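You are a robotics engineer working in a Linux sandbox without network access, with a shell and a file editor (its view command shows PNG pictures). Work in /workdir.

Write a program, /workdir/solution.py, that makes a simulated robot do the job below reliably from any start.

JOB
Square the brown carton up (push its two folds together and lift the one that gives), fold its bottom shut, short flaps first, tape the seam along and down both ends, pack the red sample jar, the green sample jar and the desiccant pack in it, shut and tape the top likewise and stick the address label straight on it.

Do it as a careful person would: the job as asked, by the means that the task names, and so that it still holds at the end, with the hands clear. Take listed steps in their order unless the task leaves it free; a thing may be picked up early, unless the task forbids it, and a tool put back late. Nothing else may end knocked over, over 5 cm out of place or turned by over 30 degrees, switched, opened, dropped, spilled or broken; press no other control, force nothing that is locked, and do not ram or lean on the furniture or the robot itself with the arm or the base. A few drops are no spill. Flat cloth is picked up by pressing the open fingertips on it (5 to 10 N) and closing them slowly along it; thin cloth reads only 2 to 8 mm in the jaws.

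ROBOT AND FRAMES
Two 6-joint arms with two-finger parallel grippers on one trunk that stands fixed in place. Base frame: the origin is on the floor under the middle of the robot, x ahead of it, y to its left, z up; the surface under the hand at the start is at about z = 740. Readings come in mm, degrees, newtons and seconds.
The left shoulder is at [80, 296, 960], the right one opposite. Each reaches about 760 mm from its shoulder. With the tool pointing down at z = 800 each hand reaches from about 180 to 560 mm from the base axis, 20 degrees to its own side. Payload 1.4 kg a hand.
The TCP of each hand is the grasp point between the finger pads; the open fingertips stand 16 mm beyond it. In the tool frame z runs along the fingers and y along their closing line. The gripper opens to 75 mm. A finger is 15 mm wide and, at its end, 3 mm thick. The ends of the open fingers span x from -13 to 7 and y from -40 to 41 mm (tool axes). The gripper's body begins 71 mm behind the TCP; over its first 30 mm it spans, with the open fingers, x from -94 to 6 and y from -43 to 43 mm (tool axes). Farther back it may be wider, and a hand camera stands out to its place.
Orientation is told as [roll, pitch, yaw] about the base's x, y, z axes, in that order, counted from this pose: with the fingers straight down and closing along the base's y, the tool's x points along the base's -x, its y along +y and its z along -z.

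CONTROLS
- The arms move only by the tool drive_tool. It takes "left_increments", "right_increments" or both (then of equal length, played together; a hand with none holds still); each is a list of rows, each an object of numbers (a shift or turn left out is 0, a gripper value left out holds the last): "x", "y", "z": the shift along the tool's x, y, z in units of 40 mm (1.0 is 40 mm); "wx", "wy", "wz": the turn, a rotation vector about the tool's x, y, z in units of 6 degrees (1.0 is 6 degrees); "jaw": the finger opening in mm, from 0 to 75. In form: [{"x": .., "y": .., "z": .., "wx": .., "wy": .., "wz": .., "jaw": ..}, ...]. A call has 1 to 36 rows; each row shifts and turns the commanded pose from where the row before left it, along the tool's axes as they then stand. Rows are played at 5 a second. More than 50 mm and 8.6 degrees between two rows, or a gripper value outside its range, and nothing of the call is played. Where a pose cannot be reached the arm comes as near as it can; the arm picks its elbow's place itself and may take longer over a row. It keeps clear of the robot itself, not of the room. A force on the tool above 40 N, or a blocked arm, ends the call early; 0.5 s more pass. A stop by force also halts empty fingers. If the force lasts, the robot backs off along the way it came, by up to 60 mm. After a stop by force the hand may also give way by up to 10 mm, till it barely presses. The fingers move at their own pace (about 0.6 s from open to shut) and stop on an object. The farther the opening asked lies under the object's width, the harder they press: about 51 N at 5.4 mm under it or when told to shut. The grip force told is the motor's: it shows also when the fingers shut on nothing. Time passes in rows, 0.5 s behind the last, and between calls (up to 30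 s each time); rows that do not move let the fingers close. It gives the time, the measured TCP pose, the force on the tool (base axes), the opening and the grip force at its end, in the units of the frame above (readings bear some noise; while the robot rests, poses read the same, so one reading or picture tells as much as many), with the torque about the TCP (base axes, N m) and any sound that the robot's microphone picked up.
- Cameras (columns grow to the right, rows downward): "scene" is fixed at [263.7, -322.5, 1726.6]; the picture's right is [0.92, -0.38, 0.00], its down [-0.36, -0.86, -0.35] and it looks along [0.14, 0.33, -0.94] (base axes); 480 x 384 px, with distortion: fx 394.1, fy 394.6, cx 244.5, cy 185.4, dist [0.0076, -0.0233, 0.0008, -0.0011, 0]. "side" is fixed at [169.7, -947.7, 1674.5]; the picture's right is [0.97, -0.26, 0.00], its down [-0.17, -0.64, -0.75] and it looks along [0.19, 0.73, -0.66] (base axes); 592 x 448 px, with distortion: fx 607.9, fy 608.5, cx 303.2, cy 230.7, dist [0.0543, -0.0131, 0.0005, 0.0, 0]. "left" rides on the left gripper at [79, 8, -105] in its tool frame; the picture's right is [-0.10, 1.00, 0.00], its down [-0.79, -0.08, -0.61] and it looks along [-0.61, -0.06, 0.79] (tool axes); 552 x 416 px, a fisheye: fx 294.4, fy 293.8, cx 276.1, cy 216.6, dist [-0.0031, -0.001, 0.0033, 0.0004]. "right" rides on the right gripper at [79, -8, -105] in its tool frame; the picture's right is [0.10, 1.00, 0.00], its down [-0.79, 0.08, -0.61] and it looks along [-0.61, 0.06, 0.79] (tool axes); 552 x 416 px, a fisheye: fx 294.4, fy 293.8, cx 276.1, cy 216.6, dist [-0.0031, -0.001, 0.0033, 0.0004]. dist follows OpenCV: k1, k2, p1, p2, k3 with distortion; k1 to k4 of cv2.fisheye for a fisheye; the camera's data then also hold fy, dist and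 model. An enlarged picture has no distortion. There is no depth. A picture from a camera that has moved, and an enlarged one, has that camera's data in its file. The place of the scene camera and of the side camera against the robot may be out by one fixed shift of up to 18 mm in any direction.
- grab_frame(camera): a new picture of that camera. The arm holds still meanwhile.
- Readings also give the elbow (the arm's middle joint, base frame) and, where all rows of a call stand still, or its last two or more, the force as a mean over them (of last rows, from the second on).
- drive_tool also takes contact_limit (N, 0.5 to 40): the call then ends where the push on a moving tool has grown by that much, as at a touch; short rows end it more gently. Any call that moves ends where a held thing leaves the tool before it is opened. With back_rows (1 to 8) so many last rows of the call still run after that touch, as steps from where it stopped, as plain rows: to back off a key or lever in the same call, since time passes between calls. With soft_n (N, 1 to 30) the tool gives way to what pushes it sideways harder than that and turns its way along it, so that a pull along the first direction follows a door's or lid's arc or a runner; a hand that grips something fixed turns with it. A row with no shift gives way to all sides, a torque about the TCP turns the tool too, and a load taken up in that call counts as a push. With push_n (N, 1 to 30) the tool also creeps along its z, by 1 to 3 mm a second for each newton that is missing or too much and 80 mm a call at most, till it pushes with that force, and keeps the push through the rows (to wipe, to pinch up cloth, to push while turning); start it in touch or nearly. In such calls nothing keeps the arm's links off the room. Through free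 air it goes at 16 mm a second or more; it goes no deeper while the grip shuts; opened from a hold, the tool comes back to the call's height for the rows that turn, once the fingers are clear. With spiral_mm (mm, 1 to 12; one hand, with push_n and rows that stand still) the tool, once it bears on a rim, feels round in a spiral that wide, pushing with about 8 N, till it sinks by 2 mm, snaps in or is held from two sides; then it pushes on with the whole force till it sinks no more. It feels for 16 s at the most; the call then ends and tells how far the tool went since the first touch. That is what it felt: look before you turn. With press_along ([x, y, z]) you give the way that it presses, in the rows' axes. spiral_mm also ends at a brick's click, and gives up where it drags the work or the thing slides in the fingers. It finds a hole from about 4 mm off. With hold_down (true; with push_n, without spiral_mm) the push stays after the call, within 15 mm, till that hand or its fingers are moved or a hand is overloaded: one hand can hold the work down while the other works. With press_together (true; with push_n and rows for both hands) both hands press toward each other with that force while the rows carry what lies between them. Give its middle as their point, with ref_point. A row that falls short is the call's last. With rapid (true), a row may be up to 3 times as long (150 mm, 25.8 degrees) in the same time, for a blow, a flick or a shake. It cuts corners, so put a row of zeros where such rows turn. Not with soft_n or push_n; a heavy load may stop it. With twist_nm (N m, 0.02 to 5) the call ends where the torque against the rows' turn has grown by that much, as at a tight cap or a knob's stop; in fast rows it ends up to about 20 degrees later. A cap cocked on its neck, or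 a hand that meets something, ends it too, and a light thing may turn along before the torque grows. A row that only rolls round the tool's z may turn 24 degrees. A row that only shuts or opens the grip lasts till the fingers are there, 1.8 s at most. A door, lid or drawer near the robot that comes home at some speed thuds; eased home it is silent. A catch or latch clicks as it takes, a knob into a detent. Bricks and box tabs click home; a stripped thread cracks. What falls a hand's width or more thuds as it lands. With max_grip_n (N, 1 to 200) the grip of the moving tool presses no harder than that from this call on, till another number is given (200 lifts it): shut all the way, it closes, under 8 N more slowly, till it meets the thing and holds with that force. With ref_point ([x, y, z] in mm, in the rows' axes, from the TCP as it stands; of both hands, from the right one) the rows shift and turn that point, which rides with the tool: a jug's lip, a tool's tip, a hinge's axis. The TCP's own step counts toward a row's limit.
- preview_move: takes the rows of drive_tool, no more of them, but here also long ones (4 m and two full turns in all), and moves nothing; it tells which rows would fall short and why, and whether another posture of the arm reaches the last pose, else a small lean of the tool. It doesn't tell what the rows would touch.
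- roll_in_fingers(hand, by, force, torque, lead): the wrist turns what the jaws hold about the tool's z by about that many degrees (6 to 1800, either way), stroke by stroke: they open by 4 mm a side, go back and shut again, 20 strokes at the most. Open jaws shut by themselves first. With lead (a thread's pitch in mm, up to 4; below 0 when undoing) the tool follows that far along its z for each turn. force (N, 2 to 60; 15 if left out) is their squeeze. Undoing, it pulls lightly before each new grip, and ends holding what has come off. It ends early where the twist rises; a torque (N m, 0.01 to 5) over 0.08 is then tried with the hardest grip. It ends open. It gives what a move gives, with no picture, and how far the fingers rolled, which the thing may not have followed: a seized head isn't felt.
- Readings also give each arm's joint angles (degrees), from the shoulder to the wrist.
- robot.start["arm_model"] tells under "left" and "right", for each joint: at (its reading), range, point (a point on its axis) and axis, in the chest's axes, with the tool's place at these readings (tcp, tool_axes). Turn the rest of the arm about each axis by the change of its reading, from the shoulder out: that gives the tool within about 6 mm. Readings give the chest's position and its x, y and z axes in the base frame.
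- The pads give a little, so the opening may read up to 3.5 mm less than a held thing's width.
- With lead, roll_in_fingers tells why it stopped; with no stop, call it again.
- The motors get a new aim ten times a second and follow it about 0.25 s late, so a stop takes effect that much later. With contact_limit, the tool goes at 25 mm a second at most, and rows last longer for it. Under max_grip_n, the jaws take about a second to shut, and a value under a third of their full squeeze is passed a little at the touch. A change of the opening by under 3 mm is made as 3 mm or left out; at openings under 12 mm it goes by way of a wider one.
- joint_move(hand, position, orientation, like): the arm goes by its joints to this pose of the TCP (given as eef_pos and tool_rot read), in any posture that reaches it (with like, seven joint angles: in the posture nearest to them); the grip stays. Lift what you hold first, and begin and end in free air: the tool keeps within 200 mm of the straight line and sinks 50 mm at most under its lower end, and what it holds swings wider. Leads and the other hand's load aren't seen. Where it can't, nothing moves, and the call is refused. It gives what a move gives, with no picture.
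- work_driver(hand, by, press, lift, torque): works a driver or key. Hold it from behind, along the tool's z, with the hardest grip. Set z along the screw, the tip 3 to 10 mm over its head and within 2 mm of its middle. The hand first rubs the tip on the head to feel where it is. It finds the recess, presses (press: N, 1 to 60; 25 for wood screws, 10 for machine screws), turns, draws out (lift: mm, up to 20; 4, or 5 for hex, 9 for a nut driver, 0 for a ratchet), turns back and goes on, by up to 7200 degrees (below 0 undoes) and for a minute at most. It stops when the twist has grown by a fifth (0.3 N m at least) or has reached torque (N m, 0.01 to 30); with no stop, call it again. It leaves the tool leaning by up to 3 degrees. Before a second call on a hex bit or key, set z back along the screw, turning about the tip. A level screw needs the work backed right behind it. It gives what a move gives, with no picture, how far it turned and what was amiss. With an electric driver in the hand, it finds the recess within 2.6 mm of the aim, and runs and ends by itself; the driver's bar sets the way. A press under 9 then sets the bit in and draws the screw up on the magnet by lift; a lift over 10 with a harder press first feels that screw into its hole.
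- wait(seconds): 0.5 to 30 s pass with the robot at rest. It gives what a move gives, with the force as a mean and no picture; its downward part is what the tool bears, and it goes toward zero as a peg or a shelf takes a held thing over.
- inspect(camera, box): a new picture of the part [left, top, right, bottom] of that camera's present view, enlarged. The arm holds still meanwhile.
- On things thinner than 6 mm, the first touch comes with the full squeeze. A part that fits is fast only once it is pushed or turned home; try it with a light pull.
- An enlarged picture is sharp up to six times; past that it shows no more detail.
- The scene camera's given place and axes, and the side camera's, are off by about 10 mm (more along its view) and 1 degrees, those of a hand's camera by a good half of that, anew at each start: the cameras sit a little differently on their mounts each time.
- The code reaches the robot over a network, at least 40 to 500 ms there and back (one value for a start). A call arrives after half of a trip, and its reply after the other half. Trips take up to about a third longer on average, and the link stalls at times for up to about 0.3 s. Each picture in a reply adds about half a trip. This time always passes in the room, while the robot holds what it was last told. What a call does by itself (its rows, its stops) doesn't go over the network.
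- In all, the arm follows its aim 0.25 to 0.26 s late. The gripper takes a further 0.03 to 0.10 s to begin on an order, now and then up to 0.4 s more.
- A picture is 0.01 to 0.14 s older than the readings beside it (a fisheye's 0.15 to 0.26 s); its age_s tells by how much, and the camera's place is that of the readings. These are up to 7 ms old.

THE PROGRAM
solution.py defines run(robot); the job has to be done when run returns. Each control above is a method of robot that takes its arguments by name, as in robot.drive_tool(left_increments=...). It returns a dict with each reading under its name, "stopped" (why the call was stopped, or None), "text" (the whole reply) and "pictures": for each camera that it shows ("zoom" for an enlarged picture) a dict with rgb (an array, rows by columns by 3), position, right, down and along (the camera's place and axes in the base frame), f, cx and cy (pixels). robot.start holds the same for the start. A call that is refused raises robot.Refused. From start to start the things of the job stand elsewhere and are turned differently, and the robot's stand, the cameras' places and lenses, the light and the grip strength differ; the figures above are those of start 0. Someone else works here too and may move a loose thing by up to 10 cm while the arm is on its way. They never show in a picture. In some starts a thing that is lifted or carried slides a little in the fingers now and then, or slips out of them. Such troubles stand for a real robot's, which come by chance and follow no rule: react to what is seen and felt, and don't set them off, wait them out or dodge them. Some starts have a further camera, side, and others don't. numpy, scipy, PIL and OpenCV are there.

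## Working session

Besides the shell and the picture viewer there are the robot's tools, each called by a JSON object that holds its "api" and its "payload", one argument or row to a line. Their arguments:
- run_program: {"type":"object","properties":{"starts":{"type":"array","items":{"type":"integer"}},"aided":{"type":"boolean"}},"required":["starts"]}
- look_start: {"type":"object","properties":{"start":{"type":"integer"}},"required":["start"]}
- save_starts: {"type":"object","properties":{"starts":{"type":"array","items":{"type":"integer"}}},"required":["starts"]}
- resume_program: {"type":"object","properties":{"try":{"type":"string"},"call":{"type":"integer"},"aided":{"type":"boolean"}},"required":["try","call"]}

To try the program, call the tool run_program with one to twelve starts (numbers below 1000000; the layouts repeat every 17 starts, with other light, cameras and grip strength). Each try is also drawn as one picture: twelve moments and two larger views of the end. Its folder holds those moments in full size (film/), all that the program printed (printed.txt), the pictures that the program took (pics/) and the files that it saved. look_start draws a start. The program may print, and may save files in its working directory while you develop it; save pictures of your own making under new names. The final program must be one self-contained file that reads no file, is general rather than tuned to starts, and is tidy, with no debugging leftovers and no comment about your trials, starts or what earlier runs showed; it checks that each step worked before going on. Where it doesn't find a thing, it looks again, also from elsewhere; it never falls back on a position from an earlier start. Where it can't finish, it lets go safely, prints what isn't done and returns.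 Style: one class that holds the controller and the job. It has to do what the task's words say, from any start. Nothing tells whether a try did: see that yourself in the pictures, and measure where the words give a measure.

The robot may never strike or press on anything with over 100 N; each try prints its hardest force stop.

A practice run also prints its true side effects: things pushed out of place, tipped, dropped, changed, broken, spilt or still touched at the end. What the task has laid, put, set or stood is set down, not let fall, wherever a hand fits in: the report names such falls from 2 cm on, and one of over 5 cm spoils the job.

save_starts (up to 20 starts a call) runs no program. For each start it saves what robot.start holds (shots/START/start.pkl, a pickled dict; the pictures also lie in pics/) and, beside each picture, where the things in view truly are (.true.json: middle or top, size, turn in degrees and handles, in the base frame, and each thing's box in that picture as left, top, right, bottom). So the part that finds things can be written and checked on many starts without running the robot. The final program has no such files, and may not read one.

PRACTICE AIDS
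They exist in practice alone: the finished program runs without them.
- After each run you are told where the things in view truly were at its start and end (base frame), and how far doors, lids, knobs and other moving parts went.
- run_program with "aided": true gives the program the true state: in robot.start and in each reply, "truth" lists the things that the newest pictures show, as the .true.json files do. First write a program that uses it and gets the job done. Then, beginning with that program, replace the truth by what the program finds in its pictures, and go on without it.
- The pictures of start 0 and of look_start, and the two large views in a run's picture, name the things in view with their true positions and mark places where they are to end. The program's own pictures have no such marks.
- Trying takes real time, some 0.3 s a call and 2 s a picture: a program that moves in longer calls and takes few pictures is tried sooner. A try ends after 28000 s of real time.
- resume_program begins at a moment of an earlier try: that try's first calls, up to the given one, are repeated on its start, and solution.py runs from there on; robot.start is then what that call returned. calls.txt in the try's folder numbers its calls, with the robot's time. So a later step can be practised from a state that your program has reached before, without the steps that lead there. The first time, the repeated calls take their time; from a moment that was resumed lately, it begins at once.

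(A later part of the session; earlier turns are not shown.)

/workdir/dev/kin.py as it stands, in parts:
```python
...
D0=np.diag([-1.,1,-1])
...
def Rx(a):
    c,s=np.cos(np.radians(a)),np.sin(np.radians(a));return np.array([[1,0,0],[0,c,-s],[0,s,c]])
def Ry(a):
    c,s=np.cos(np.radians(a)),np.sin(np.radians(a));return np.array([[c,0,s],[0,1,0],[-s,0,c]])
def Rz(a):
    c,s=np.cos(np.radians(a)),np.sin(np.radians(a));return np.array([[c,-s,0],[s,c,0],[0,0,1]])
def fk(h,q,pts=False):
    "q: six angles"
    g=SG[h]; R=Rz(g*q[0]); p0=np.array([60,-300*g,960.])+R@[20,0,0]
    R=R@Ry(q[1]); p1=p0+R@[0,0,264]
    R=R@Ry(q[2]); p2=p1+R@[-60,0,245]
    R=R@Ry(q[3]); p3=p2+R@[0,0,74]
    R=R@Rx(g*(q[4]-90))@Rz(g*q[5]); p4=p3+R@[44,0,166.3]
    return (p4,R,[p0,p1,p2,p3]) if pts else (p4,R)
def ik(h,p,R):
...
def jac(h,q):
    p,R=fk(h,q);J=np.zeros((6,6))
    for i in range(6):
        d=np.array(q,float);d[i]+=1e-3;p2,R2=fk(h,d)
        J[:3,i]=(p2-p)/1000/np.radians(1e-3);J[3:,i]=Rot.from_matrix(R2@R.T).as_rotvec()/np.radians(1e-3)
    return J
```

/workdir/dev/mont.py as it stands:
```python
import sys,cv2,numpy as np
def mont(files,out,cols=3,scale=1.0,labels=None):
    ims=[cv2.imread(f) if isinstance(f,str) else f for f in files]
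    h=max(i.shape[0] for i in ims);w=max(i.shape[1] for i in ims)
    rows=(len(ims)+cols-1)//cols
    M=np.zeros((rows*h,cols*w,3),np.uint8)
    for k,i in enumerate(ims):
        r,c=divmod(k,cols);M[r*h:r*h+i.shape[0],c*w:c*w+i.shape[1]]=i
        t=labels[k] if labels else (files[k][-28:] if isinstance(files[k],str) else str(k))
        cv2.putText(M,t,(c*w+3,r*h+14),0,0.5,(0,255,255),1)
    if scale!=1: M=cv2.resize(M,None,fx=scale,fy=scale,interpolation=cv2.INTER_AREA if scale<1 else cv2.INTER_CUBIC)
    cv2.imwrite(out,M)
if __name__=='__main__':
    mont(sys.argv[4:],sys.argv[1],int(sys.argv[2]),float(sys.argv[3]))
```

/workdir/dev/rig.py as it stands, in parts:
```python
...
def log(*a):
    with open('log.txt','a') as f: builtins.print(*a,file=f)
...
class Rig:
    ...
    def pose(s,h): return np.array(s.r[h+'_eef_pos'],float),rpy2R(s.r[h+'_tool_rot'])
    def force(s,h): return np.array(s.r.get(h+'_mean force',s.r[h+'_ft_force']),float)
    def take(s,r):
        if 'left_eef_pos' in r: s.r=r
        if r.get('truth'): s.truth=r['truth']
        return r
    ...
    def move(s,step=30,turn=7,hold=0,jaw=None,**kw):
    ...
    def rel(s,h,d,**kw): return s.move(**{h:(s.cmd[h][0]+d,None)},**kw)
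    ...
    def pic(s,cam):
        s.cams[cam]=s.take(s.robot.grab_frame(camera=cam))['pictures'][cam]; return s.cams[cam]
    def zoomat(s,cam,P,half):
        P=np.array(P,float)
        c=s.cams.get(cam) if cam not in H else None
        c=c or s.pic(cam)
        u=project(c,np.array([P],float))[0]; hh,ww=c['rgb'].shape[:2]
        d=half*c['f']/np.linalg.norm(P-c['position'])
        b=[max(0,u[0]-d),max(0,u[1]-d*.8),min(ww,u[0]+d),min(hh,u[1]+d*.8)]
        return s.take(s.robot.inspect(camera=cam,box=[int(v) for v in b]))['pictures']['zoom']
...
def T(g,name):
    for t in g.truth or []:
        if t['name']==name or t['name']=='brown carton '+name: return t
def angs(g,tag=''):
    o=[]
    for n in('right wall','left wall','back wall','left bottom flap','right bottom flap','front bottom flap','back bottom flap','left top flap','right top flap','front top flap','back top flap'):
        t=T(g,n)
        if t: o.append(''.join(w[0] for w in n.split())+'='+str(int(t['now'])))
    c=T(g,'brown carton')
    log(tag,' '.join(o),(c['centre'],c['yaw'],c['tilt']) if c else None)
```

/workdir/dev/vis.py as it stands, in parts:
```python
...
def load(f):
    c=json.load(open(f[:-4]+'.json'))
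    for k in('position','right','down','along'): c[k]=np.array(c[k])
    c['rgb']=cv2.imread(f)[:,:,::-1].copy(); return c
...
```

```bash
cd /workdir
cat >> dev/rig.py <<'E'
KJ=np.array([80,80,80,10,10,10.])
def bear(h,p,R,F,at=(0,0,16),M=(0,0,0)):
    "pose to command so that the tool stands at p,R while it pushes with F at the tool point at"
    q,m=ik(h,p,R); F=np.array(F,float)
    w=np.r_[F,np.cross(R@np.array(at,float)/1000,F)+M]
    return fk(h,q+np.degrees(jac(h,q).T@w/KJ))
def tipat(P,R,tip=(-3,0,16)): return np.array(P,float)-R@np.array(tip,float)
def tip(g,h,t=(-3,0,16)):
    p,R=g.pose(h); return p+R@np.array(t,float)
E
cat > solution.py <<'E'
import sys; sys.path.insert(0,'/workdir/dev')
from rig import *
def run(robot):
    g=Rig(robot)
    for ll,lr,up in ((5,5,0),(35,35,5),(35,20,0),(-10,-10,0)):
        c=T(g,'brown carton')['centre']; x=c[0]; yl=c[1]+115; yr=c[1]-275
        RL=Ry(-12)@Rx(-ll)@D0; RR=Rx(lr)@D0
        g.move(right=(tipat([x,yr-30,790],RR),RR),left=(tipat([x,yl+25,790],RL),RL),jaw=0)
        g.move(right=bear('right',tipat([x,yr-30,738],RR),RR,[0,0,-3]),left=bear('left',tipat([x,yl+25,742],RL),RL,[0,0,-3]),step=15,hold=2)
        zl=tip(g,'left')[2]; zr=tip(g,'right')[2]; log('variant',ll,lr,up,zl,zr)
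        for F,lift in ((3,0),(15,0),(25,0),(34,0),(34,10),(34,25)):
            g.move(right=bear('right',tipat([x,yr-6,zr+up+lift],RR),RR,[0,F,-1 if not up+lift else 0.5]),left=bear('left',tipat([x,yl+6,zl],RL),RL,[0,-F,-4]),step=12,turn=4,hold=2)
            log(F,lift,tip(g,'left'),g.force('left'),tip(g,'right'),g.force('right')); angs(g)
            if T(g,'back wall')['now']<172: break
        g.pic('side')
        if T(g,'back wall')['now']<172: return
        g.move(right=(tipat([x,yr-25,zr+3],RR),RR),left=(tipat([x,yl+25,zl+3],RL),RL),step=25)
        g.move(right=(tipat([x,yr-30,790],RR),RR),left=(tipat([x,yl+25,790],RL),RL))
E
```

```text
(no output)
```

{"api": "run_program", "payload": {
  "starts": [0],
  "aided": true
}}

```text
start 0: the program ran to its end; ended at 83 s after 44 calls; force stops 0; side effects: none; picture: runs/007_start0/film.png
truly, at the start (base frame, mm): brown carton middle [412.0, -70.0, 742.0], turned -90.0 degrees; red sample jar middle [300.0, 237.0, 760.0], turned 121.0 degrees; brown carton inside top [367.0, -70.0, 823.0], turned -90.0 degrees; green sample jar middle [424.0, 189.0, 760.0], turned -6.0 degrees; desiccant pack middle [430.0, 304.0, 752.0], turned -174.0 degrees; address label middle [527.0, 190.0, 815.0], turned -90.0 degrees; brown carton left bottom flap middle [325.0, -35.0, 748.0], turned to 0.0 degrees (shut 90.0, open 0.0); brown carton front bottom flap middle [321.0, -70.0, 742.0], turned to 0.0 degrees (shut 90.0, open 0.0); brown carton left wall middle [412.0, -35.0, 748.0], turned to 2.0 degrees (shut 90.0, open 0.0); brown carton back bottom flap middle [321.0, -230.0, 751.0], turned to 0.0 degrees (shut 90.0, open 0.0); brown carton right bottom flap middle [324.0, -265.0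, 745.0], turned to -0.0 degrees (shut 90.0, open 0.0); brown carton back wall middle [412.0, -230.0, 751.0], turned to 178.0 degrees (shut 90.0, open 0.0); brown carton left top flap middle [499.0, -35.0, 748.0], turned to 0.0 degrees (shut 90.0, open 0.0); brown carton front top flap middle [503.0, -70.0, 742.0], turned to 0.0 degrees (shut 90.0, open 0.0); brown carton right wall middle [412.0, -265.0, 745.0], turned to 2.0 degrees (shut 90.0, open 0.0); brown carton back top flap middle [503.0, -230.0, 751.0], turned to 0.0 degrees (shut 90.0, open 0.0)
truly, at the end (base frame, mm): brown carton middle [411.0, 19.0, 742.0], turned -97.0 degrees; red sample jar middle [300.0, 237.0, 760.0], turned 121.0 degrees; brown carton inside top [367.0, 24.0, 823.0], turned -97.0 degrees; green sample jar middle [424.0, 189.0, 760.0], turned -6.0 degrees; desiccant pack middle [430.0, 304.0, 752.0], turned -174.0 degrees; address label middle [527.0, 190.0, 815.0], turned -90.0 degrees; brown carton left wall middle [415.0, 54.0, 748.0], turned to 2.0 degrees (shut 90.0, open 0.0); blue tape gun middle [443.0, -486.0, 769.0], turned 13.0 degrees; brown carton front bottom flap middle [320.0, 30.0, 742.0], turned to 0.1 degrees (shut 90.0, open 0.0); brown carton front top flap middle [502.0, 8.0, 742.0], turned to 0.1 degrees (shut 90.0, open 0.0); brown carton left bottom flap middle [328.0, 64.0, 748.0], turned to 0.0 degrees (shut 90.0, open 0.0); brown carton left top flap middle [502.0, 43.0, 748.0], turned to 0.0 degrees (shut 90.0, open 0.0); brown carton back wall middle [392.0, -140.0, 751.0], turned to 178.0 degrees (shut 90.0, open 0.0); brown carton back bottom flap middle [301.0, -129.0, 751.0], turned to 0.0 degrees (shut 90.0, open 0.0); brown carton back top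 flap middle [482.0, -151.0, 751.0], turned to 0.0 degrees (shut 90.0, open 0.0); brown carton right wall middle [387.0, -175.0, 745.0], turned to 2.0 degrees (shut 90.0, open 0.0)
truly, parts that move: brown carton left bottom flap turns from 90 (shut) to 0 (open) degrees: 0 at the start, 0 to 0 on the way, 0 at the end; brown carton front bottom flap turns from 90 (shut) to 0 (open) degrees: 0 at the start, 0 to 0.1 on the way, 0.1 at the end; brown carton left wall turns from 90 (shut) to 0 (open) degrees: 2 at the start, 2 to 2 on the way, 2 at the end; brown carton back bottom flap turns from 90 (shut) to 0 (open) degrees: 0 at the start, 0 to 0 on the way, 0 at the end; brown carton right bottom flap turns from 90 (shut) to 0 (open) degrees: -0 at the start, -0 to 0.1 on the way, 0.1 at the end; brown carton back wall turns from 90 (shut) to 0 (open) degrees: 178 at the start, 178 to 178 on the way, 178 at the end; brown carton left top flap turns from 90 (shut) to 0 (open) degrees: 0 at the start, 0 to 0 on the way, 0 at the end; brown carton front top flap turns from 90 (shut) to 0 (open) degrees: 0 at the start, 0 to 0.1 on the way, 0.1 at the end
```

```bash
cd /workdir; d=$(ls -d runs/*|tail -1); cut -c1-200 $d/log.txt | sed 's/[a-z]*f=-\?0 //g'
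```

```text
variant 5 5 0 742.1085709654989 738.1773280366441
3 0 [408.9  48.5 742.3] [-3.4  4.4  3.4] [ 416.5 -345.   739.3] [ 2.8 -1.8  1. ]
 rw=2 lw=2 bw=178 ([412.0, -67.0, 742.0], -90.0, 0)
15 0 [408.4  44.5 743.7] [-2.6 14.8  4. ] [ 415.1 -340.2  739.2] [  1.8 -12.8   0.8]
 rw=2 lw=2 bw=178 ([411.0, -67.0, 742.0], -90.0, 0)
25 0 [408.3  40.7 744.4] [-5.1 25.4  4.2] [ 414.7 -336.3  739.8] [  1.4 -22.    0.9]
 rw=2 lw=2 bw=178 ([411.0, -67.0, 742.0], -90.0, 0)
STOP stopped in row 7 (right hand): the arm was blocked (hand on something outside); the commanded pose is now the measured one
34 0 [400.   51.9 744.2] [-2.5  1.4  0.9] [ 418.6 -357.3  739. ] [ 0.7 -3.5  0.1]
 rw=2 lw=2 bw=178 ([410.0, -70.0, 742.0], -89.0, 0)
STOP stopped in row 19 (right hand): the arm was blocked (hand on something outside); the commanded pose is now the measured one
34 10 [379.7  67.3 747.7] [-1.8  1.8  1.6] [ 415.2 -347.1  759. ] [-1.8  0.6  1.5]
 rw=2 lw=2 bw=178 ([400.0, -66.0, 742.0], -88.0, 0)
34 25 [ 420.1 -159.   882.4] [-3.2  3.3  1. ] [ 377.5 -176.5  823.3] [ 1.4 -1.1 -0.5]
 rw=2 lw=2 bw=178 ([400.0, -73.0, 742.0], -88.0, 0)
variant 35 35 5 745.0834348642157 750.832522091715
3 0 [405.7  22.3 746.2] [-3.2  2.1  2.8] [ 393.  -320.1  760. ] [ 1.7 -1.4 -1.3]
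 rw=2 lw=2 bw=178 ([404.0, -94.0, 742.0], -89.0, 0)
15 0 [405.5 -22.5 780.5] [-2.3  1.4  1.5] [ 384.7 -273.7  792.8] [ 1.4 -1.3 -0.6]
 rw=2 lw=2 bw=178 ([404.0, -103.0, 742.0], -89.0, 0)
25 0 [396.8 -54.  808.6] [ 0.   0.4 -1.1] [ 377.8 -239.7  823.1] [-0.2 -0.2 -0.2]
 rw=2 lw=2 bw=178 ([404.0, -103.0, 742.0], -89.0, 0)
34 0 [384.  -78.7 838.1] [ 0.3  0.3 -3. ] [ 377.1 -214.2  850.7] [-1.3  0.1  1.3]
 rw=2 lw=2 bw=178 ([404.0, -103.0, 742.0], -89.0, 0)
34 10 [384.  -78.8 838.3] [ 0.2 -0.1 -2.2] [ 374.8 -213.4  855.1] [-0.6 -0.1 -1.4]
 rw=2 lw=2 bw=178 ([404.0, -103.0, 742.0], -89.0, 0)
34 25 [384.1 -78.9 838.5] [ 0.6 -0.1 -1.8] [ 376.3 -215.1  869.8] [ 1.1 -0.5 -2.1]
 rw=2 lw=2 bw=178 ([404.0, -103.0, 742.0], -89.0, 0)
variant 35 20 0 745.3208396576675 749.9008435725704
3 0 [409.9  -1.3 746.1] [-3.4  4.6  3.2] [ 396.3 -352.1  750.1] [ 2.9 -3.1 -0.4]
 rw=2 lw=2 bw=178 ([403.0, -115.0, 746.0], -89.0, 2)
15 0 [408.9 -53.2 783.5] [-1.9  1.3 -0. ] [ 383.2 -291.2  773.9] [-0.9 -0.4  0.6]
 rw=2 lw=2 bw=178 ([403.0, -132.0, 742.0], -89.0, 0)
25 0 [400.2 -85.8 817.1] [ 1.2 -0.3 -1.7] [ 373.4 -249.7  804.1] [-1.   0.1  1.4]
 rw=2 lw=2 bw=178 ([403.0, -132.0, 742.0], -89.0, 0)
34 0 [ 389.2 -113.1  853. ] [-0.7  0.5 -1.9] [ 366.1 -217.3  831.1] [-1.8  0.4  1.2]
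 rw=2 lw=2 bw=178 ([403.0, -132.0, 742.0], -89.0, 0)
34 10 [ 389.2 -113.2  853.2] [-0.2  0.  -1.6] [ 363.3 -216.   837.8] [-0.4 -0.1 -1.7]
 rw=2 lw=2 bw=178 ([403.0, -132.0, 742.0], -89.0, 0)
34 25 [ 389.3 -113.2  853.4] [-0.  -0.1 -1.9] [ 364.9 -217.4  854. ] [-0.1 -0.1 -2.2]
 rw=2 lw=2 bw=178 ([403.0, -132.0, 742.0], -89.0, 0)
variant -10 -10 0 750.437461821541 740.4143542487135
3 0 [418.2 -56.2 759.3] [-1.1  1.9  0.7] [ 399.6 -387.   737.7] [ 2.1 -3.3  2.5]
 rw=2 lw=2 bw=178 ([404.0, -107.0, 744.0], -89.0, 1)
15 0 [ 425.2 -139.6  781.2] [ 2.1 -2.2 -1.2] [ 391.5 -318.8  740.1] [ 0.1 -1.2  1.3]
 rw=2 lw=2 bw=178 ([403.0, -43.0, 742.0], -91.0, 0)
25 0 [ 423.9 -205.5  830.4] [-0.5  1.5 -0.8] [ 375.2 -267.7  749.1] [ 1.3 -1.   0.2]
 rw=2 lw=2 bw=178 ([407.0, 6.0, 742.0], -95.0, 0)
34 0 [ 414.3 -260.2  883. ] [-1.   1.8 -1.7] [ 362.1 -226.   765.4] [-1.5 -0.   0.8]
 rw=2 lw=2 bw=178 ([411.0, 19.0, 742.0], -97.0, 0)
34 10 [ 414.3 -260.4  883.3] [-0.2  0.6 -1.9] [ 358.  -226.2  770.3] [ 0.9 -0.4 -1.9]
 rw=2 lw=2 bw=178 ([411.0, 19.0, 742.0], -97.0, 0)
34 25 [ 415.1 -262.7  890.2] [-0.3  1.4 -0.4] [ 359.  -230.1  779.3] [ 0.6 -1.2 -4.6]
 rw=2 lw=2 bw=178 ([411.0, 19.0, 742.0], -97.0, 0)
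```

```bash
cd /workdir
cat > solution.py <<'E'
import sys; sys.path.insert(0,'/workdir/dev')
from rig import *
def run(robot):
    g=Rig(robot)
    R=Ry(-25)@D0
    g.move(right=([330,-150,830],R),left=([330,300,950],D0))
    for P in ([285,-115,745],[360,-115,745],[290,-340,745],[290,40,745]):
        g.zoomat('right',P,50)
    g.move(right=([300,-500,950],D0))
    for P in ([310,-115,745],[320,35,745],[510,-115,745],[330,-340,745]):
        g.zoomat('scene',P,70)
E
```

```text
(no output)
```

{"api": "run_program", "payload": {
  "starts": [0]
}}

```text
start 0: the program ran to its end; ended at 8 s after 14 calls; force stops 0; side effects: none; picture: runs/008_start0/film.png
truly, at the start (base frame, mm): brown carton middle [412.0, -70.0, 742.0], turned -90.0 degrees; red sample jar middle [300.0, 237.0, 760.0], turned 121.0 degrees; brown carton inside top [367.0, -70.0, 823.0], turned -90.0 degrees; green sample jar middle [424.0, 189.0, 760.0], turned -6.0 degrees; desiccant pack middle [430.0, 304.0, 752.0], turned -174.0 degrees; address label middle [527.0, 190.0, 815.0], turned -90.0 degrees; brown carton left bottom flap middle [325.0, -35.0, 748.0], turned to 0.0 degrees (shut 90.0, open 0.0); brown carton front bottom flap middle [321.0, -70.0, 742.0], turned to 0.0 degrees (shut 90.0, open 0.0); brown carton left wall middle [412.0, -35.0, 748.0], turned to 2.0 degrees (shut 90.0, open 0.0); brown carton back bottom flap middle [321.0, -230.0, 751.0], turned to 0.0 degrees (shut 90.0, open 0.0); brown carton right bottom flap middle [324.0, -265.0, 745.0], turned to -0.0 degrees (shut 90.0, open 0.0); brown carton back wall middle [412.0, -230.0, 751.0], turned to 178.0 degrees (shut 90.0, open 0.0); brown carton left top flap middle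 [499.0, -35.0, 748.0], turned to 0.0 degrees (shut 90.0, open 0.0); brown carton front top flap middle [503.0, -70.0, 742.0], turned to 0.0 degrees (shut 90.0, open 0.0); brown carton right wall middle [412.0, -265.0, 745.0], turned to 2.0 degrees (shut 90.0, open 0.0); brown carton back top flap middle [503.0, -230.0, 751.0], turned to 0.0 degrees (shut 90.0, open 0.0)
truly, at the end (base frame, mm): brown carton middle [412.0, -70.0, 742.0], turned -90.0 degrees; red sample jar middle [300.0, 237.0, 760.0], turned 121.0 degrees; brown carton inside top [367.0, -70.0, 823.0], turned -90.0 degrees; green sample jar middle [424.0, 189.0, 760.0], turned -6.0 degrees; desiccant pack middle [430.0, 304.0, 752.0], turned -174.0 degrees; address label middle [527.0, 190.0, 815.0], turned -90.0 degrees; blue tape gun middle [436.0, -486.0, 769.0], turned 10.0 degrees; brown carton right bottom flap middle [324.0, -265.0, 745.0], turned to -0.0 degrees (shut 90.0, open 0.0); label feeder middle [553.0, 190.0, 777.0], turned -90.0 degrees; brown carton right wall middle [412.0, -265.0, 745.0], turned to 2.0 degrees (shut 90.0, open 0.0); brown carton back bottom flap middle [321.0, -230.0, 751.0], turned to 0.0 degrees (shut 90.0, open 0.0); brown carton back wall middle [412.0, -230.0, 751.0], turned to 178.0 degrees (shut 90.0, open 0.0); brown carton right top flap middle [499.0, -265.0, 745.0], turned to -0.0 degrees (shut 90.0, open 0.0); brown carton back top flap middle [503.0, -230.0, 751.0], turned to 0.0 degrees (shut 90.0, open 0.0); brown carton left bottom flap middle [325.0, -35.0, 748.0], turned to 0.0 degrees (shut 90.0, open 0.0); brown carton left wall middle [412.0, -35.0, 748.0], turned to 2.0 degrees (shut 90.0, open 0.0)
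truly, parts that move: brown carton left bottom flap turns from 90 (shut) to 0 (open) degrees: 0 at the start, 0 to 0 on the way, 0 at the end; brown carton front bottom flap turns from 90 (shut) to 0 (open) degrees: 0 at the start, 0 to 0 on the way, 0 at the end; brown carton left wall turns from 90 (shut) to 0 (open) degrees: 2 at the start, 2 to 2 on the way, 2 at the end; brown carton back bottom flap turns from 90 (shut) to 0 (open) degrees: 0 at the start, 0 to 0 on the way, 0 at the end; brown carton right bottom flap turns from 90 (shut) to 0 (open) degrees: -0 at the start, -0 to -0 on the way, -0 at the end; brown carton back wall turns from 90 (shut) to 0 (open) degrees: 178 at the start, 178 to 178 on the way, 178 at the end; brown carton left top flap turns from 90 (shut) to 0 (open) degrees: 0 at the start, 0 to 0 on the way, 0 at the end; brown carton front top flap turns from 90 (shut) to 0 (open) degrees: 0 at the start, 0 to 0 on the way, 0 at the end
```

```bash
cd /workdir; d=$(ls -d runs/*|tail -1); cat $d/log.txt; python3 dev/mont.py /tmp/b.png 4 0.8 $d/pics/*_zoom.png
```

```text
cat: runs/008_start0/log.txt: No such file or directory
```

View /tmp/b.png

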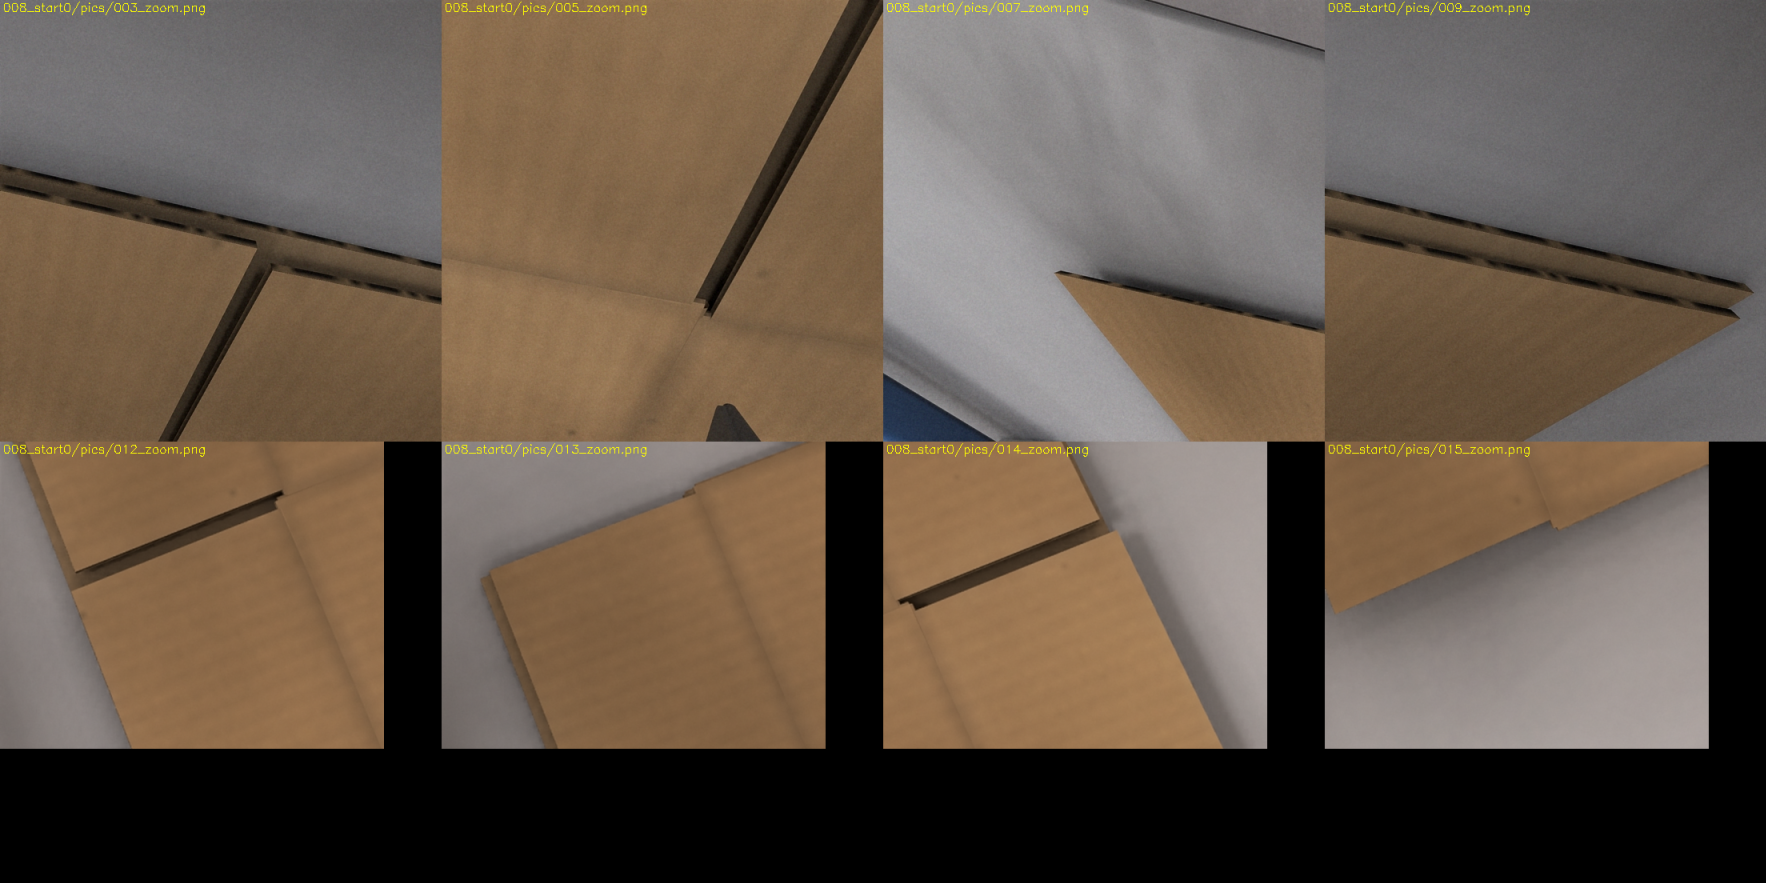

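```bash
cd /workdir; cat > solution.py <<'E'
import sys; sys.path.insert(0,'/workdir/dev')
from rig import *
def tp(h,P,R,F=(0,0,0)): return bear(h,tipat(P,R),R,F)
def run(robot):
    g=Rig(robot)
    RL=Ry(-10)@Rx(-25)@D0; RR=Rx(45)@D0
    g.move(right=tp('right',[305,-375,790],RR),left=tp('left',[412,-20,800],RL),jaw=0)
    g.move(right=tp('right',[305,-375,738],RR,[0,0,-2]),left=tp('left',[412,-20,745],RL,[0,0,-7]),step=15,hold=1)
    zr=tip(g,'right')[2]; log(zr,tip(g,'left'))
    g.move(right=tp('right',[305,-330,zr],RR,[0,2,-1]),step=10); log(tip(g,'right'),g.force('right')); angs(g)
    for a in (20,50,80):
        c,s=np.cos(np.radians(a)),np.sin(np.radians(a))
        g.move(right=tp('right',[365-60*c,-330,zr+60*s+2],RR),step=10); log(a,tip(g,'right'),g.force('right')); angs(g)
    g.zoomat('scene',[380,-200,780],230)
    g.rel('right',[-10,-60,10]); angs(g,'released')
    g.take(robot.wait(seconds=2)); angs(g,'2s')
    g.rel('left',[0,0,140]); 
    RL2=Rz(-60)@Ry(-12)@D0
    g.move(left=tp('left',[292,-150,880],RL2),right=tp('right',[390,-385,790],RR))
    g.move(left=tp('left',[292,-150,742],RL2,[0,0,-7]),right=tp('right',[390,-375,738],RR,[0,0,-2]),step=15); log(tip(g,'left'),g.force('left')); angs(g,'pinned')
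    g.zoomat('scene',[380,-200,780],230)
    c0=T(g,'brown carton')['centre']; yh=c0[1]-115
    zr=tip(g,'right')[2]
    g.move(right=tp('right',[390,yh-152,zr],RR,[0,2,-1]),step=10); log(tip(g,'right'),g.force('right')); angs(g)
    for a in (5,10,20,30):
        c,s=np.cos(np.radians(a)),np.sin(np.radians(a))
        g.move(right=tp('right',[390,yh-152*c,zr+152*s],RR,[0,1,1]),step=10); log(a,tip(g,'right'),g.force('right')); angs(g)
    g.zoomat('scene',[380,-200,780],230)
    g.rel('right',[0,-60,-10]); angs(g,'released')
    g.pic('side')
E
```

```text
(no output)
```

{"api": "run_program", "payload": {
  "starts": [0],
  "aided": true
}}

```text
start 0: the program ran to its end; ended at 31 s after 21 calls; force stops 1, the hardest at 40 N; side effects: none; picture: runs/009_start0/film.png
truly, at the start (base frame, mm): brown carton middle [412.0, -70.0, 742.0], turned -90.0 degrees; red sample jar middle [300.0, 237.0, 760.0], turned 121.0 degrees; brown carton inside top [367.0, -70.0, 823.0], turned -90.0 degrees; green sample jar middle [424.0, 189.0, 760.0], turned -6.0 degrees; desiccant pack middle [430.0, 304.0, 752.0], turned -174.0 degrees; address label middle [527.0, 190.0, 815.0], turned -90.0 degrees; brown carton left bottom flap middle [325.0, -35.0, 748.0], turned to 0.0 degrees (shut 90.0, open 0.0); brown carton front bottom flap middle [321.0, -70.0, 742.0], turned to 0.0 degrees (shut 90.0, open 0.0); brown carton left wall middle [412.0, -35.0, 748.0], turned to 2.0 degrees (shut 90.0, open 0.0); brown carton back bottom flap middle [321.0, -230.0, 751.0], turned to 0.0 degrees (shut 90.0, open 0.0); brown carton right bottom flap middle [324.0, -265.0, 745.0], turned to -0.0 degrees (shut 90.0, open 0.0); brown carton back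 wall middle [412.0, -230.0, 751.0], turned to 178.0 degrees (shut 90.0, open 0.0); brown carton left top flap middle [499.0, -35.0, 748.0], turned to 0.0 degrees (shut 90.0, open 0.0); brown carton front top flap middle [503.0, -70.0, 742.0], turned to 0.0 degrees (shut 90.0, open 0.0); brown carton right wall middle [412.0, -265.0, 745.0], turned to 2.0 degrees (shut 90.0, open 0.0); brown carton back top flap middle [503.0, -230.0, 751.0], turned to 0.0 degrees (shut 90.0, open 0.0)
truly, at the end (base frame, mm): brown carton middle [427.0, -64.0, 742.0], turned -84.0 degrees; red sample jar middle [300.0, 237.0, 760.0], turned 121.0 degrees; brown carton inside top [383.0, -68.0, 824.0], turned -84.0 degrees; green sample jar middle [424.0, 189.0, 760.0], turned -6.0 degrees; desiccant pack middle [430.0, 304.0, 752.0], turned -174.0 degrees; address label middle [527.0, 190.0, 815.0], turned -90.0 degrees; brown carton front bottom flap middle [336.0, -73.0, 742.0], turned to -0.0 degrees (shut 90.0, open 0.0); brown carton back bottom flap middle [352.0, -232.0, 752.0], turned to -0.8 degrees (shut 90.0, open 0.0); brown carton left bottom flap middle [337.0, -38.0, 748.0], turned to 0.0 degrees (shut 90.0, open 0.0); blue tape gun middle [442.0, -456.0, 769.0], turned 10.0 degrees; brown carton right bottom flap middle [359.0, -267.0, 745.0], turned to -0.1 degrees (shut 90.0, open 0.0); brown carton right wall middle [446.0, -258.0, 745.0], turned to 2.0 degrees (shut 90.0, open 0.0); brown carton back wall middle [443.0, -223.0, 751.0], turned to 178.0 degrees (shut 90.0, open 0.0); brown carton left wall middle [424.0, -29.0, 748.0], turned to 2.0 degrees (shut 90.0, open 0.0); brown carton back top flap middle [534.0, -214.0, 751.0], turned to 0.2 degrees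 (shut 90.0, open 0.0); brown carton front top flap middle [518.0, -55.0, 742.0], turned to 0.0 degrees (shut 90.0, open 0.0)
truly, parts that move: brown carton left bottom flap turns from 90 (shut) to 0 (open) degrees: 0 at the start, 0 to 0 on the way, 0 at the end; brown carton front bottom flap turns from 90 (shut) to 0 (open) degrees: 0 at the start, 0 to 0 on the way, -0 at the end; brown carton left wall turns from 90 (shut) to 0 (open) degrees: 2 at the start, 2 to 2 on the way, 2 at the end; brown carton back bottom flap turns from 90 (shut) to 0 (open) degrees: 0 at the start, -1.6 to 0 on the way, -0.8 at the end; brown carton right bottom flap turns from 90 (shut) to 0 (open) degrees: -0 at the start, -0.1 to -0 on the way, -0.1 at the end; brown carton back wall turns from 90 (shut) to 0 (open) degrees: 178 at the start, 178 to 178 on the way, 178 at the end; brown carton left top flap turns from 90 (shut) to 0 (open) degrees: 0 at the start, 0 to 0 on the way, 0 at the end; brown carton front top flap turns from 90 (shut) to 0 (open) degrees: 0 at the start, 0 to 0.1 on the way, 0 at the end
```

```bash
cd /workdir; d=$(ls -d runs/*|tail -1); cat $d/log.txt| sed 's/[a-z]*f=-\?0 //g'; python3 dev/mont.py /tmp/b.png 4 0.8 $d/pics/*_zoom.png $(ls $d/pics/*_side.png|tail -1)
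```

```text
738.5560466482347 [402.7  -8.1 751.4]
STOP stopped in row 4 (right hand): the force on the tool passed its limit at 40 N (the readings are from after the stop); the commanded pose is now the measured one
[ 307.4 -368.7  743. ] [-1.1  0.8  0.2]
 rw=2 lw=2 bw=178 ([412.0, -71.0, 742.0], -90.0, 0)
20 [ 310.2 -345.2  747.6] [-3.4 -2.2 -0.5]
 rw=2 lw=2 bw=178 bbf=-1 ([415.0, -67.0, 742.0], -90.0, 0)
50 [ 324.1 -345.5  768.6] [-1.1 -4.6 -2.8]
 rw=2 lw=2 bw=178 bbf=-1 ([419.0, -65.0, 748.0], -88.0, 3)
80 [ 353.2 -348.2  787.3] [-4.1 -1.9 -0.6]
 rw=2 lw=2 bw=178 bbf=-1 ([428.0, -64.0, 753.0], -84.0, 6)
released rw=2 lw=2 bw=178 ([427.0, -64.0, 742.0], -84.0, 0)
2s rw=2 lw=2 bw=178 ([427.0, -64.0, 742.0], -84.0, 0)
[ 292.5 -146.1  762.5] [-1.8  3.7  2. ]
pinned rw=2 lw=2 bw=178 ([427.0, -64.0, 742.0], -84.0, 0)
[ 392.9 -330.3  759.5] [ 3.  -3.4  0.1]
 rw=2 lw=2 bw=178 ([427.0, -64.0, 742.0], -84.0, 0)
5 [ 388.4 -325.7  770.8] [ 2.  -2.1 -1.6]
 rw=2 lw=2 bw=178 ([427.0, -64.0, 742.0], -84.0, 0)
10 [ 389.2 -325.1  784.7] [ 2.7 -1.8 -1.1]
 rw=2 lw=2 bw=178 ([427.0, -64.0, 742.0], -84.0, 0)
20 [ 389.  -319.6  808.5] [ 2.1 -1.  -1.4]
 rw=2 lw=2 bw=178 ([427.0, -64.0, 742.0], -84.0, 0)
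30 [ 388.4 -308.4  832.8] [ 3.1 -2.3 -1.7]
 rw=2 lw=2 bw=178 ([427.0, -64.0, 742.0], -84.0, 0)
released rw=2 lw=2 bw=178 ([427.0, -64.0, 742.0], -84.0, 0)
```

View /tmp/b.png

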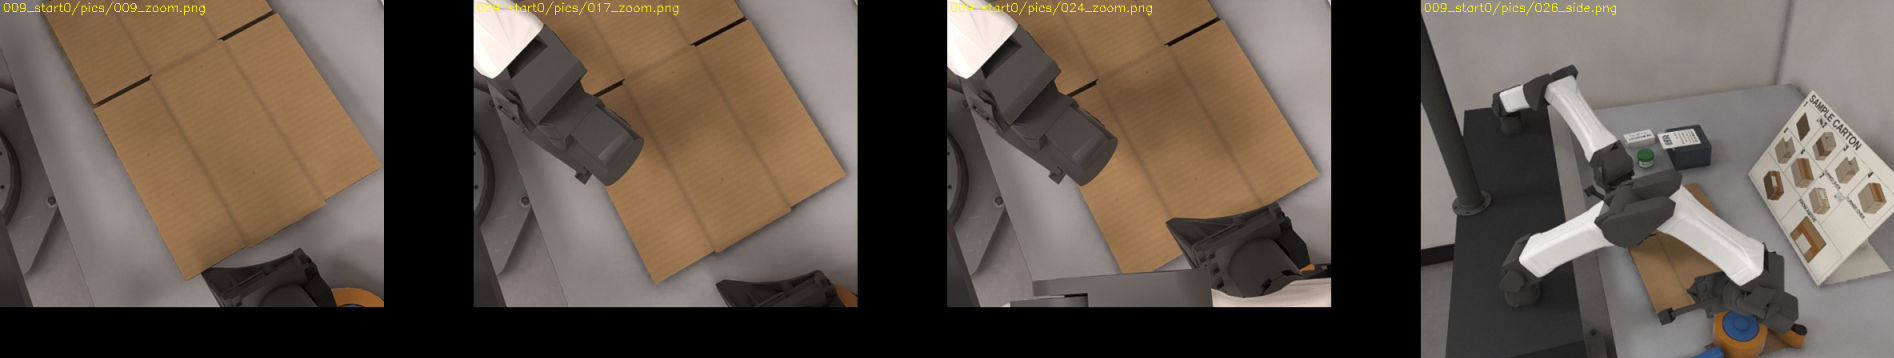

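```bash
cd /workdir; cat >> dev/rig.py <<'E'
def tp(h,P,R,F=(0,0,0),t=(-3,0,16)): return bear(h,tipat(P,R,t),R,F,t)
E
cat > solution.py <<'E'
import sys; sys.path.insert(0,'/workdir/dev')
from rig import *
def run(robot):
    g=Rig(robot)
    RL=Ry(-10)@Rx(-25)@D0; RR=Rx(42)@D0; t=(-3,-39,16)
    g.move(right=tp('right',[305,-358,790],RR,t=t),left=tp('left',[400,-110,800],RL),jaw={'left':0,'right':75})
    g.move(right=tp('right',[305,-358,738],RR,[0,0,-1],t),left=tp('left',[400,-110,745],RL,[0,0,-8]),step=15,hold=1)
    zr=tip(g,'right',t)[2]; log(tip(g,'right',t),tip(g,'left'),g.force('left'))
    g.move(right=tp('right',[305,-330,zr-2],RR,[0,2,0],t),step=6); log(tip(g,'right',t),g.force('right')); angs(g)
    g.zoomat('right',[305,-340,745],50)
    for a in (20,50,80):
        c,s=np.cos(np.radians(a)),np.sin(np.radians(a))
        g.move(right=tp('right',[365-60*c,-330,zr+60*s+2],RR,[2*s,1,2*c],t),step=10); log(a,tip(g,'right',t),g.force('right')); angs(g)
    g.zoomat('scene',[380,-200,780],230)
    g.rel('right',[-30,-40,10]); angs(g,'released')
    g.take(robot.wait(seconds=2)); angs(g,'2s')
    g.rel('left',[0,0,140]); 
    RL2=Rz(-60)@Ry(-12)@D0
    g.move(left=tp('left',[292,-150,880],RL2),right=tp('right',[390,-370,800],RR,t=t))
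    c0=T(g,'brown carton')['centre']; yh=c0[1]-115
    g.move(left=tp('left',[292,-150,742],RL2,[0,0,-7]),right=tp('right',[390,yh-175,738],RR,[0,0,-1],t),step=15); log(tip(g,'left'),g.force('left')); angs(g,'pinned')
    g.zoomat('scene',[380,-200,780],230)
    zr=tip(g,'right',t)[2]
    g.move(right=tp('right',[390,yh-150,zr-2],RR,[0,2,0],t),step=6); log(tip(g,'right',t),g.force('right')); angs(g)
    for a in (5,10,20,30):
        c,s=np.cos(np.radians(a)),np.sin(np.radians(a))
        g.move(right=tp('right',[390,yh-150*c,zr+150*s],RR,[0,1,1],t),step=10); log(a,tip(g,'right',t),g.force('right')); angs(g)
    g.zoomat('scene',[380,-200,780],230)
    g.rel('right',[0,-50,-10]); angs(g,'released')
E
```

```text
(no output)
```

{"api": "run_program", "payload": {
  "starts": [0],
  "aided": true
}}

```text
start 0: the program ran to its end; ended at 31 s after 22 calls; force stops 1, the hardest at 40 N; side effects: none; picture: runs/010_start0/film.png
truly, at the start (base frame, mm): brown carton middle [412.0, -70.0, 742.0], turned -90.0 degrees; red sample jar middle [300.0, 237.0, 760.0], turned 121.0 degrees; brown carton inside top [367.0, -70.0, 823.0], turned -90.0 degrees; green sample jar middle [424.0, 189.0, 760.0], turned -6.0 degrees; desiccant pack middle [430.0, 304.0, 752.0], turned -174.0 degrees; address label middle [527.0, 190.0, 815.0], turned -90.0 degrees; brown carton left bottom flap middle [325.0, -35.0, 748.0], turned to 0.0 degrees (shut 90.0, open 0.0); brown carton front bottom flap middle [321.0, -70.0, 742.0], turned to 0.0 degrees (shut 90.0, open 0.0); brown carton left wall middle [412.0, -35.0, 748.0], turned to 2.0 degrees (shut 90.0, open 0.0); brown carton back bottom flap middle [321.0, -230.0, 751.0], turned to 0.0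 degrees (shut 90.0, open 0.0); brown carton right bottom flap middle [324.0, -265.0, 745.0], turned to -0.0 degrees (shut 90.0, open 0.0); brown carton back wall middle [412.0, -230.0, 751.0], turned to 178.0 degrees (shut 90.0, open 0.0); brown carton left top flap middle [499.0, -35.0, 748.0], turned to 0.0 degrees (shut 90.0, open 0.0); brown carton front top flap middle [503.0, -70.0, 742.0], turned to 0.0 degrees (shut 90.0, open 0.0); brown carton right wall middle [412.0, -265.0, 745.0], turned to 2.0 degrees (shut 90.0, open 0.0); brown carton back top flap middle [503.0, -230.0, 751.0], turned to 0.0 degrees (shut 90.0, open 0.0)
truly, at the end (base frame, mm): brown carton middle [427.0, -49.0, 742.0], turned -87.0 degrees; red sample jar middle [300.0, 237.0, 760.0], turned 121.0 degrees; brown carton inside top [383.0, -51.0, 823.0], turned -87.0 degrees; green sample jar middle [424.0, 189.0, 760.0], turned -6.0 degrees; desiccant pack middle [430.0, 304.0, 752.0], turned -174.0 degrees; address label middle [527.0, 190.0, 815.0], turned -90.0 degrees; brown carton front bottom flap middle [336.0, -54.0, 742.0], turned to 0.5 degrees (shut 90.0, open 0.0); brown carton back bottom flap middle [345.0, -214.0, 751.0], turned to -0.2 degrees (shut 90.0, open 0.0); brown carton left bottom flap middle [338.0, -19.0, 749.0], turned to -0.4 degrees (shut 90.0, open 0.0); brown carton right bottom flap middle [351.0, -249.0, 745.0], turned to 0.2 degrees (shut 90.0, open 0.0); brown carton right wall middle [439.0, -244.0, 745.0], turned to 2.0 degrees (shut 90.0, open 0.0); brown carton back wall middle [437.0, -208.0, 751.0], turned to 178.0 degrees (shut 90.0, open 0.0); brown carton left wall middle [425.0, -14.0, 748.0], turned to 2.0 degrees (shut 90.0,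 open 0.0); blue tape gun middle [436.0, -486.0, 769.0], turned 10.0 degrees; brown carton right top flap middle [526.0, -238.0, 745.0], turned to -0.0 degrees (shut 90.0, open 0.0); brown carton back top flap middle [528.0, -203.0, 751.0], turned to 0.1 degrees (shut 90.0, open 0.0)
truly, parts that move: brown carton left bottom flap turns from 90 (shut) to 0 (open) degrees: 0 at the start, -0.4 to 0 on the way, -0.4 at the end; brown carton front bottom flap turns from 90 (shut) to 0 (open) degrees: 0 at the start, 0 to 0.5 on the way, 0.5 at the end; brown carton left wall turns from 90 (shut) to 0 (open) degrees: 2 at the start, 2 to 2 on the way, 2 at the end; brown carton back bottom flap turns from 90 (shut) to 0 (open) degrees: 0 at the start, -7 to 0 on the way, -0.2 at the end; brown carton right bottom flap turns from 90 (shut) to 0 (open) degrees: -0 at the start, -0 to 7 on the way, 0.2 at the end; brown carton back wall turns from 90 (shut) to 0 (open) degrees: 178 at the start, 178 to 178 on the way, 178 at the end; brown carton left top flap turns from 90 (shut) to 0 (open) degrees: 0 at the start, 0 to 0.1 on the way, 0.1 at the end; brown carton front top flap turns from 90 (shut) to 0 (open) degrees: 0 at the start, 0 to 0.1 on the way, 0.1 at the end
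```

```bash
cd /workdir; d=$(ls -d runs/*|tail -1); cat $d/log.txt| sed 's/[a-z]*f=-\?0 //g'; python3 dev/mont.py /tmp/b.png 4 0.7 $d/pics/*_zoom.png 
```

```text
[ 308.6 -361.6  739.7] [390.5 -96.1 754.7] [-3.3  5.3 13.9]
[ 307.7 -342.5  740.6] [ 1.  -9.8  4. ]
 rw=2 lw=2 bw=178 ([412.0, -70.0, 742.0], -90.0, 0)
20 [ 312.3 -343.8  748.7] [ 0.1 -4.7 -7.5]
 rw=2 lw=2 bw=178 rbf=5 bbf=-5 ([413.0, -71.0, 742.0], -89.0, 0)
50 [ 337.  -350.9  766.1] [ -0.7  -4.1 -10. ]
 rw=2 lw=2 bw=178 rbf=6 bbf=-6 ([421.0, -73.0, 747.0], -86.0, 3)
80 [ 370.2 -356.8  783. ] [-4.  -4.1 -5.6]
 rw=2 lw=2 bw=178 rbf=7 bbf=-7 ([431.0, -75.0, 752.0], -81.0, 5)
released rw=2 lw=2 bw=178 ([427.0, -77.0, 742.0], -83.0, 0)
2s rw=2 lw=2 bw=178 ([427.0, -77.0, 742.0], -83.0, 0)
STOP stopped in row 11 (left hand): the force on the tool passed its limit at 40 N (the readings are from after the stop); the commanded pose is now the measured one
[ 283.9 -137.2  746. ] [ 1.5 -1.6 -0.5]
pinned rw=2 lw=2 bw=178 ([420.0, -66.0, 742.0], -83.0, 0)
[ 385.7 -327.3  751. ] [ 2.5 -2.3 -2.2]
 rw=2 lw=2 bw=178 ([427.0, -49.0, 742.0], -87.0, 0)
5 [ 384.7 -326.8  765.3] [-0.8 -0.3 -1.1]
 rw=2 lw=2 bw=178 ([427.0, -49.0, 742.0], -87.0, 0)
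10 [ 385.3 -326.   778.1] [-1.   0.8 -0.5]
 rw=2 lw=2 bw=178 ([427.0, -49.0, 742.0], -87.0, 0)
20 [ 386.5 -319.3  803.2] [ 1.3 -0.4 -2.5]
 rw=2 lw=2 bw=178 ([427.0, -49.0, 742.0], -87.0, 0)
30 [ 386.2 -308.8  826.4] [-0.2 -0.5 -2.1]
 rw=2 lw=2 bw=178 ([427.0, -49.0, 742.0], -87.0, 0)
released rw=2 lw=2 bw=178 ([427.0, -49.0, 742.0], -87.0, 0)
```

View /tmp/b.png

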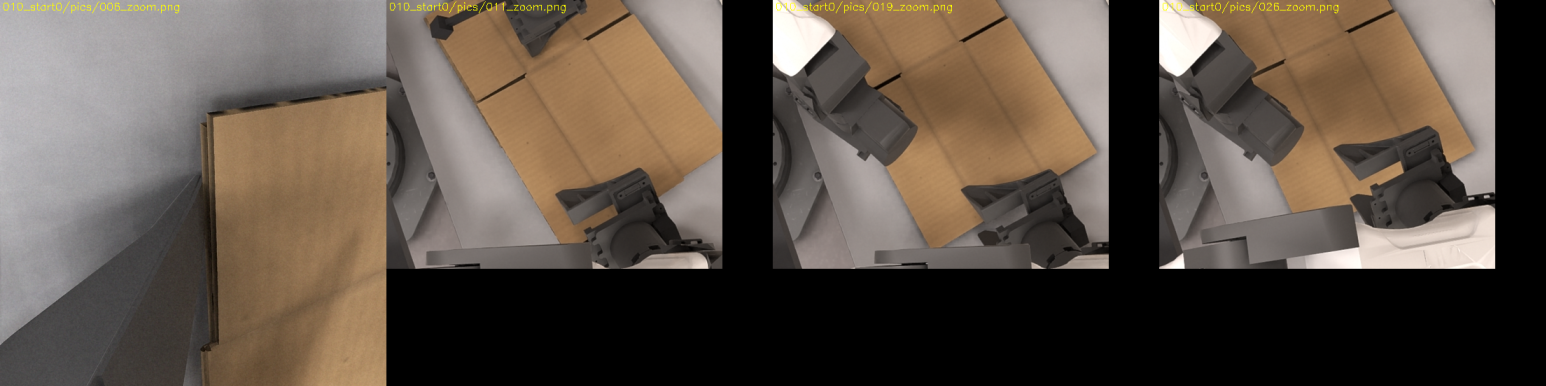

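```bash
cd /workdir
cat > solution.py <<'E'
import sys; sys.path.insert(0,'/workdir/dev')
from rig import *
def run(robot):
    g=Rig(robot)
    for ll,lr in ((35,0),):
        c=T(g,'brown carton')['centre']; x=c[0]; yl=c[1]+115; yr=c[1]-275
        RL=Ry(-8)@Rx(-ll)@D0; RR=Rx(lr)@D0
        g.move(right=tp('right',[x,yr-20,775],RR),left=tp('left',[x,yl+18,780],RL),jaw=0)
        g.move(right=tp('right',[x,yr-20,732],RR),left=tp('left',[x,yl+18,738],RL),step=6,hold=1)
        zl=tip(g,'left')[2]; zr=tip(g,'right')[2]; log('variant',ll,lr,tip(g,'left'),tip(g,'right'))
        for F,lift in ((3,2),(10,2),(10,8),(16,8),(20,14),(20,25)):
            g.move(right=tp('right',[x,yr-3,zr+lift],RR,[0,F,0]),left=tp('left',[x,yl+3,zl],RL,[0,-F,-3]),step=6,turn=4,hold=1)
            log(F,lift,tip(g,'left'),g.force('left'),tip(g,'right'),g.force('right')); angs(g)
            if T(g,'back wall')['now']<175: break
        g.zoomat('left',tip(g,'left'),40); g.zoomat('right',tip(g,'right'),40); g.pic('side')
E
```

```text
(no output)
```

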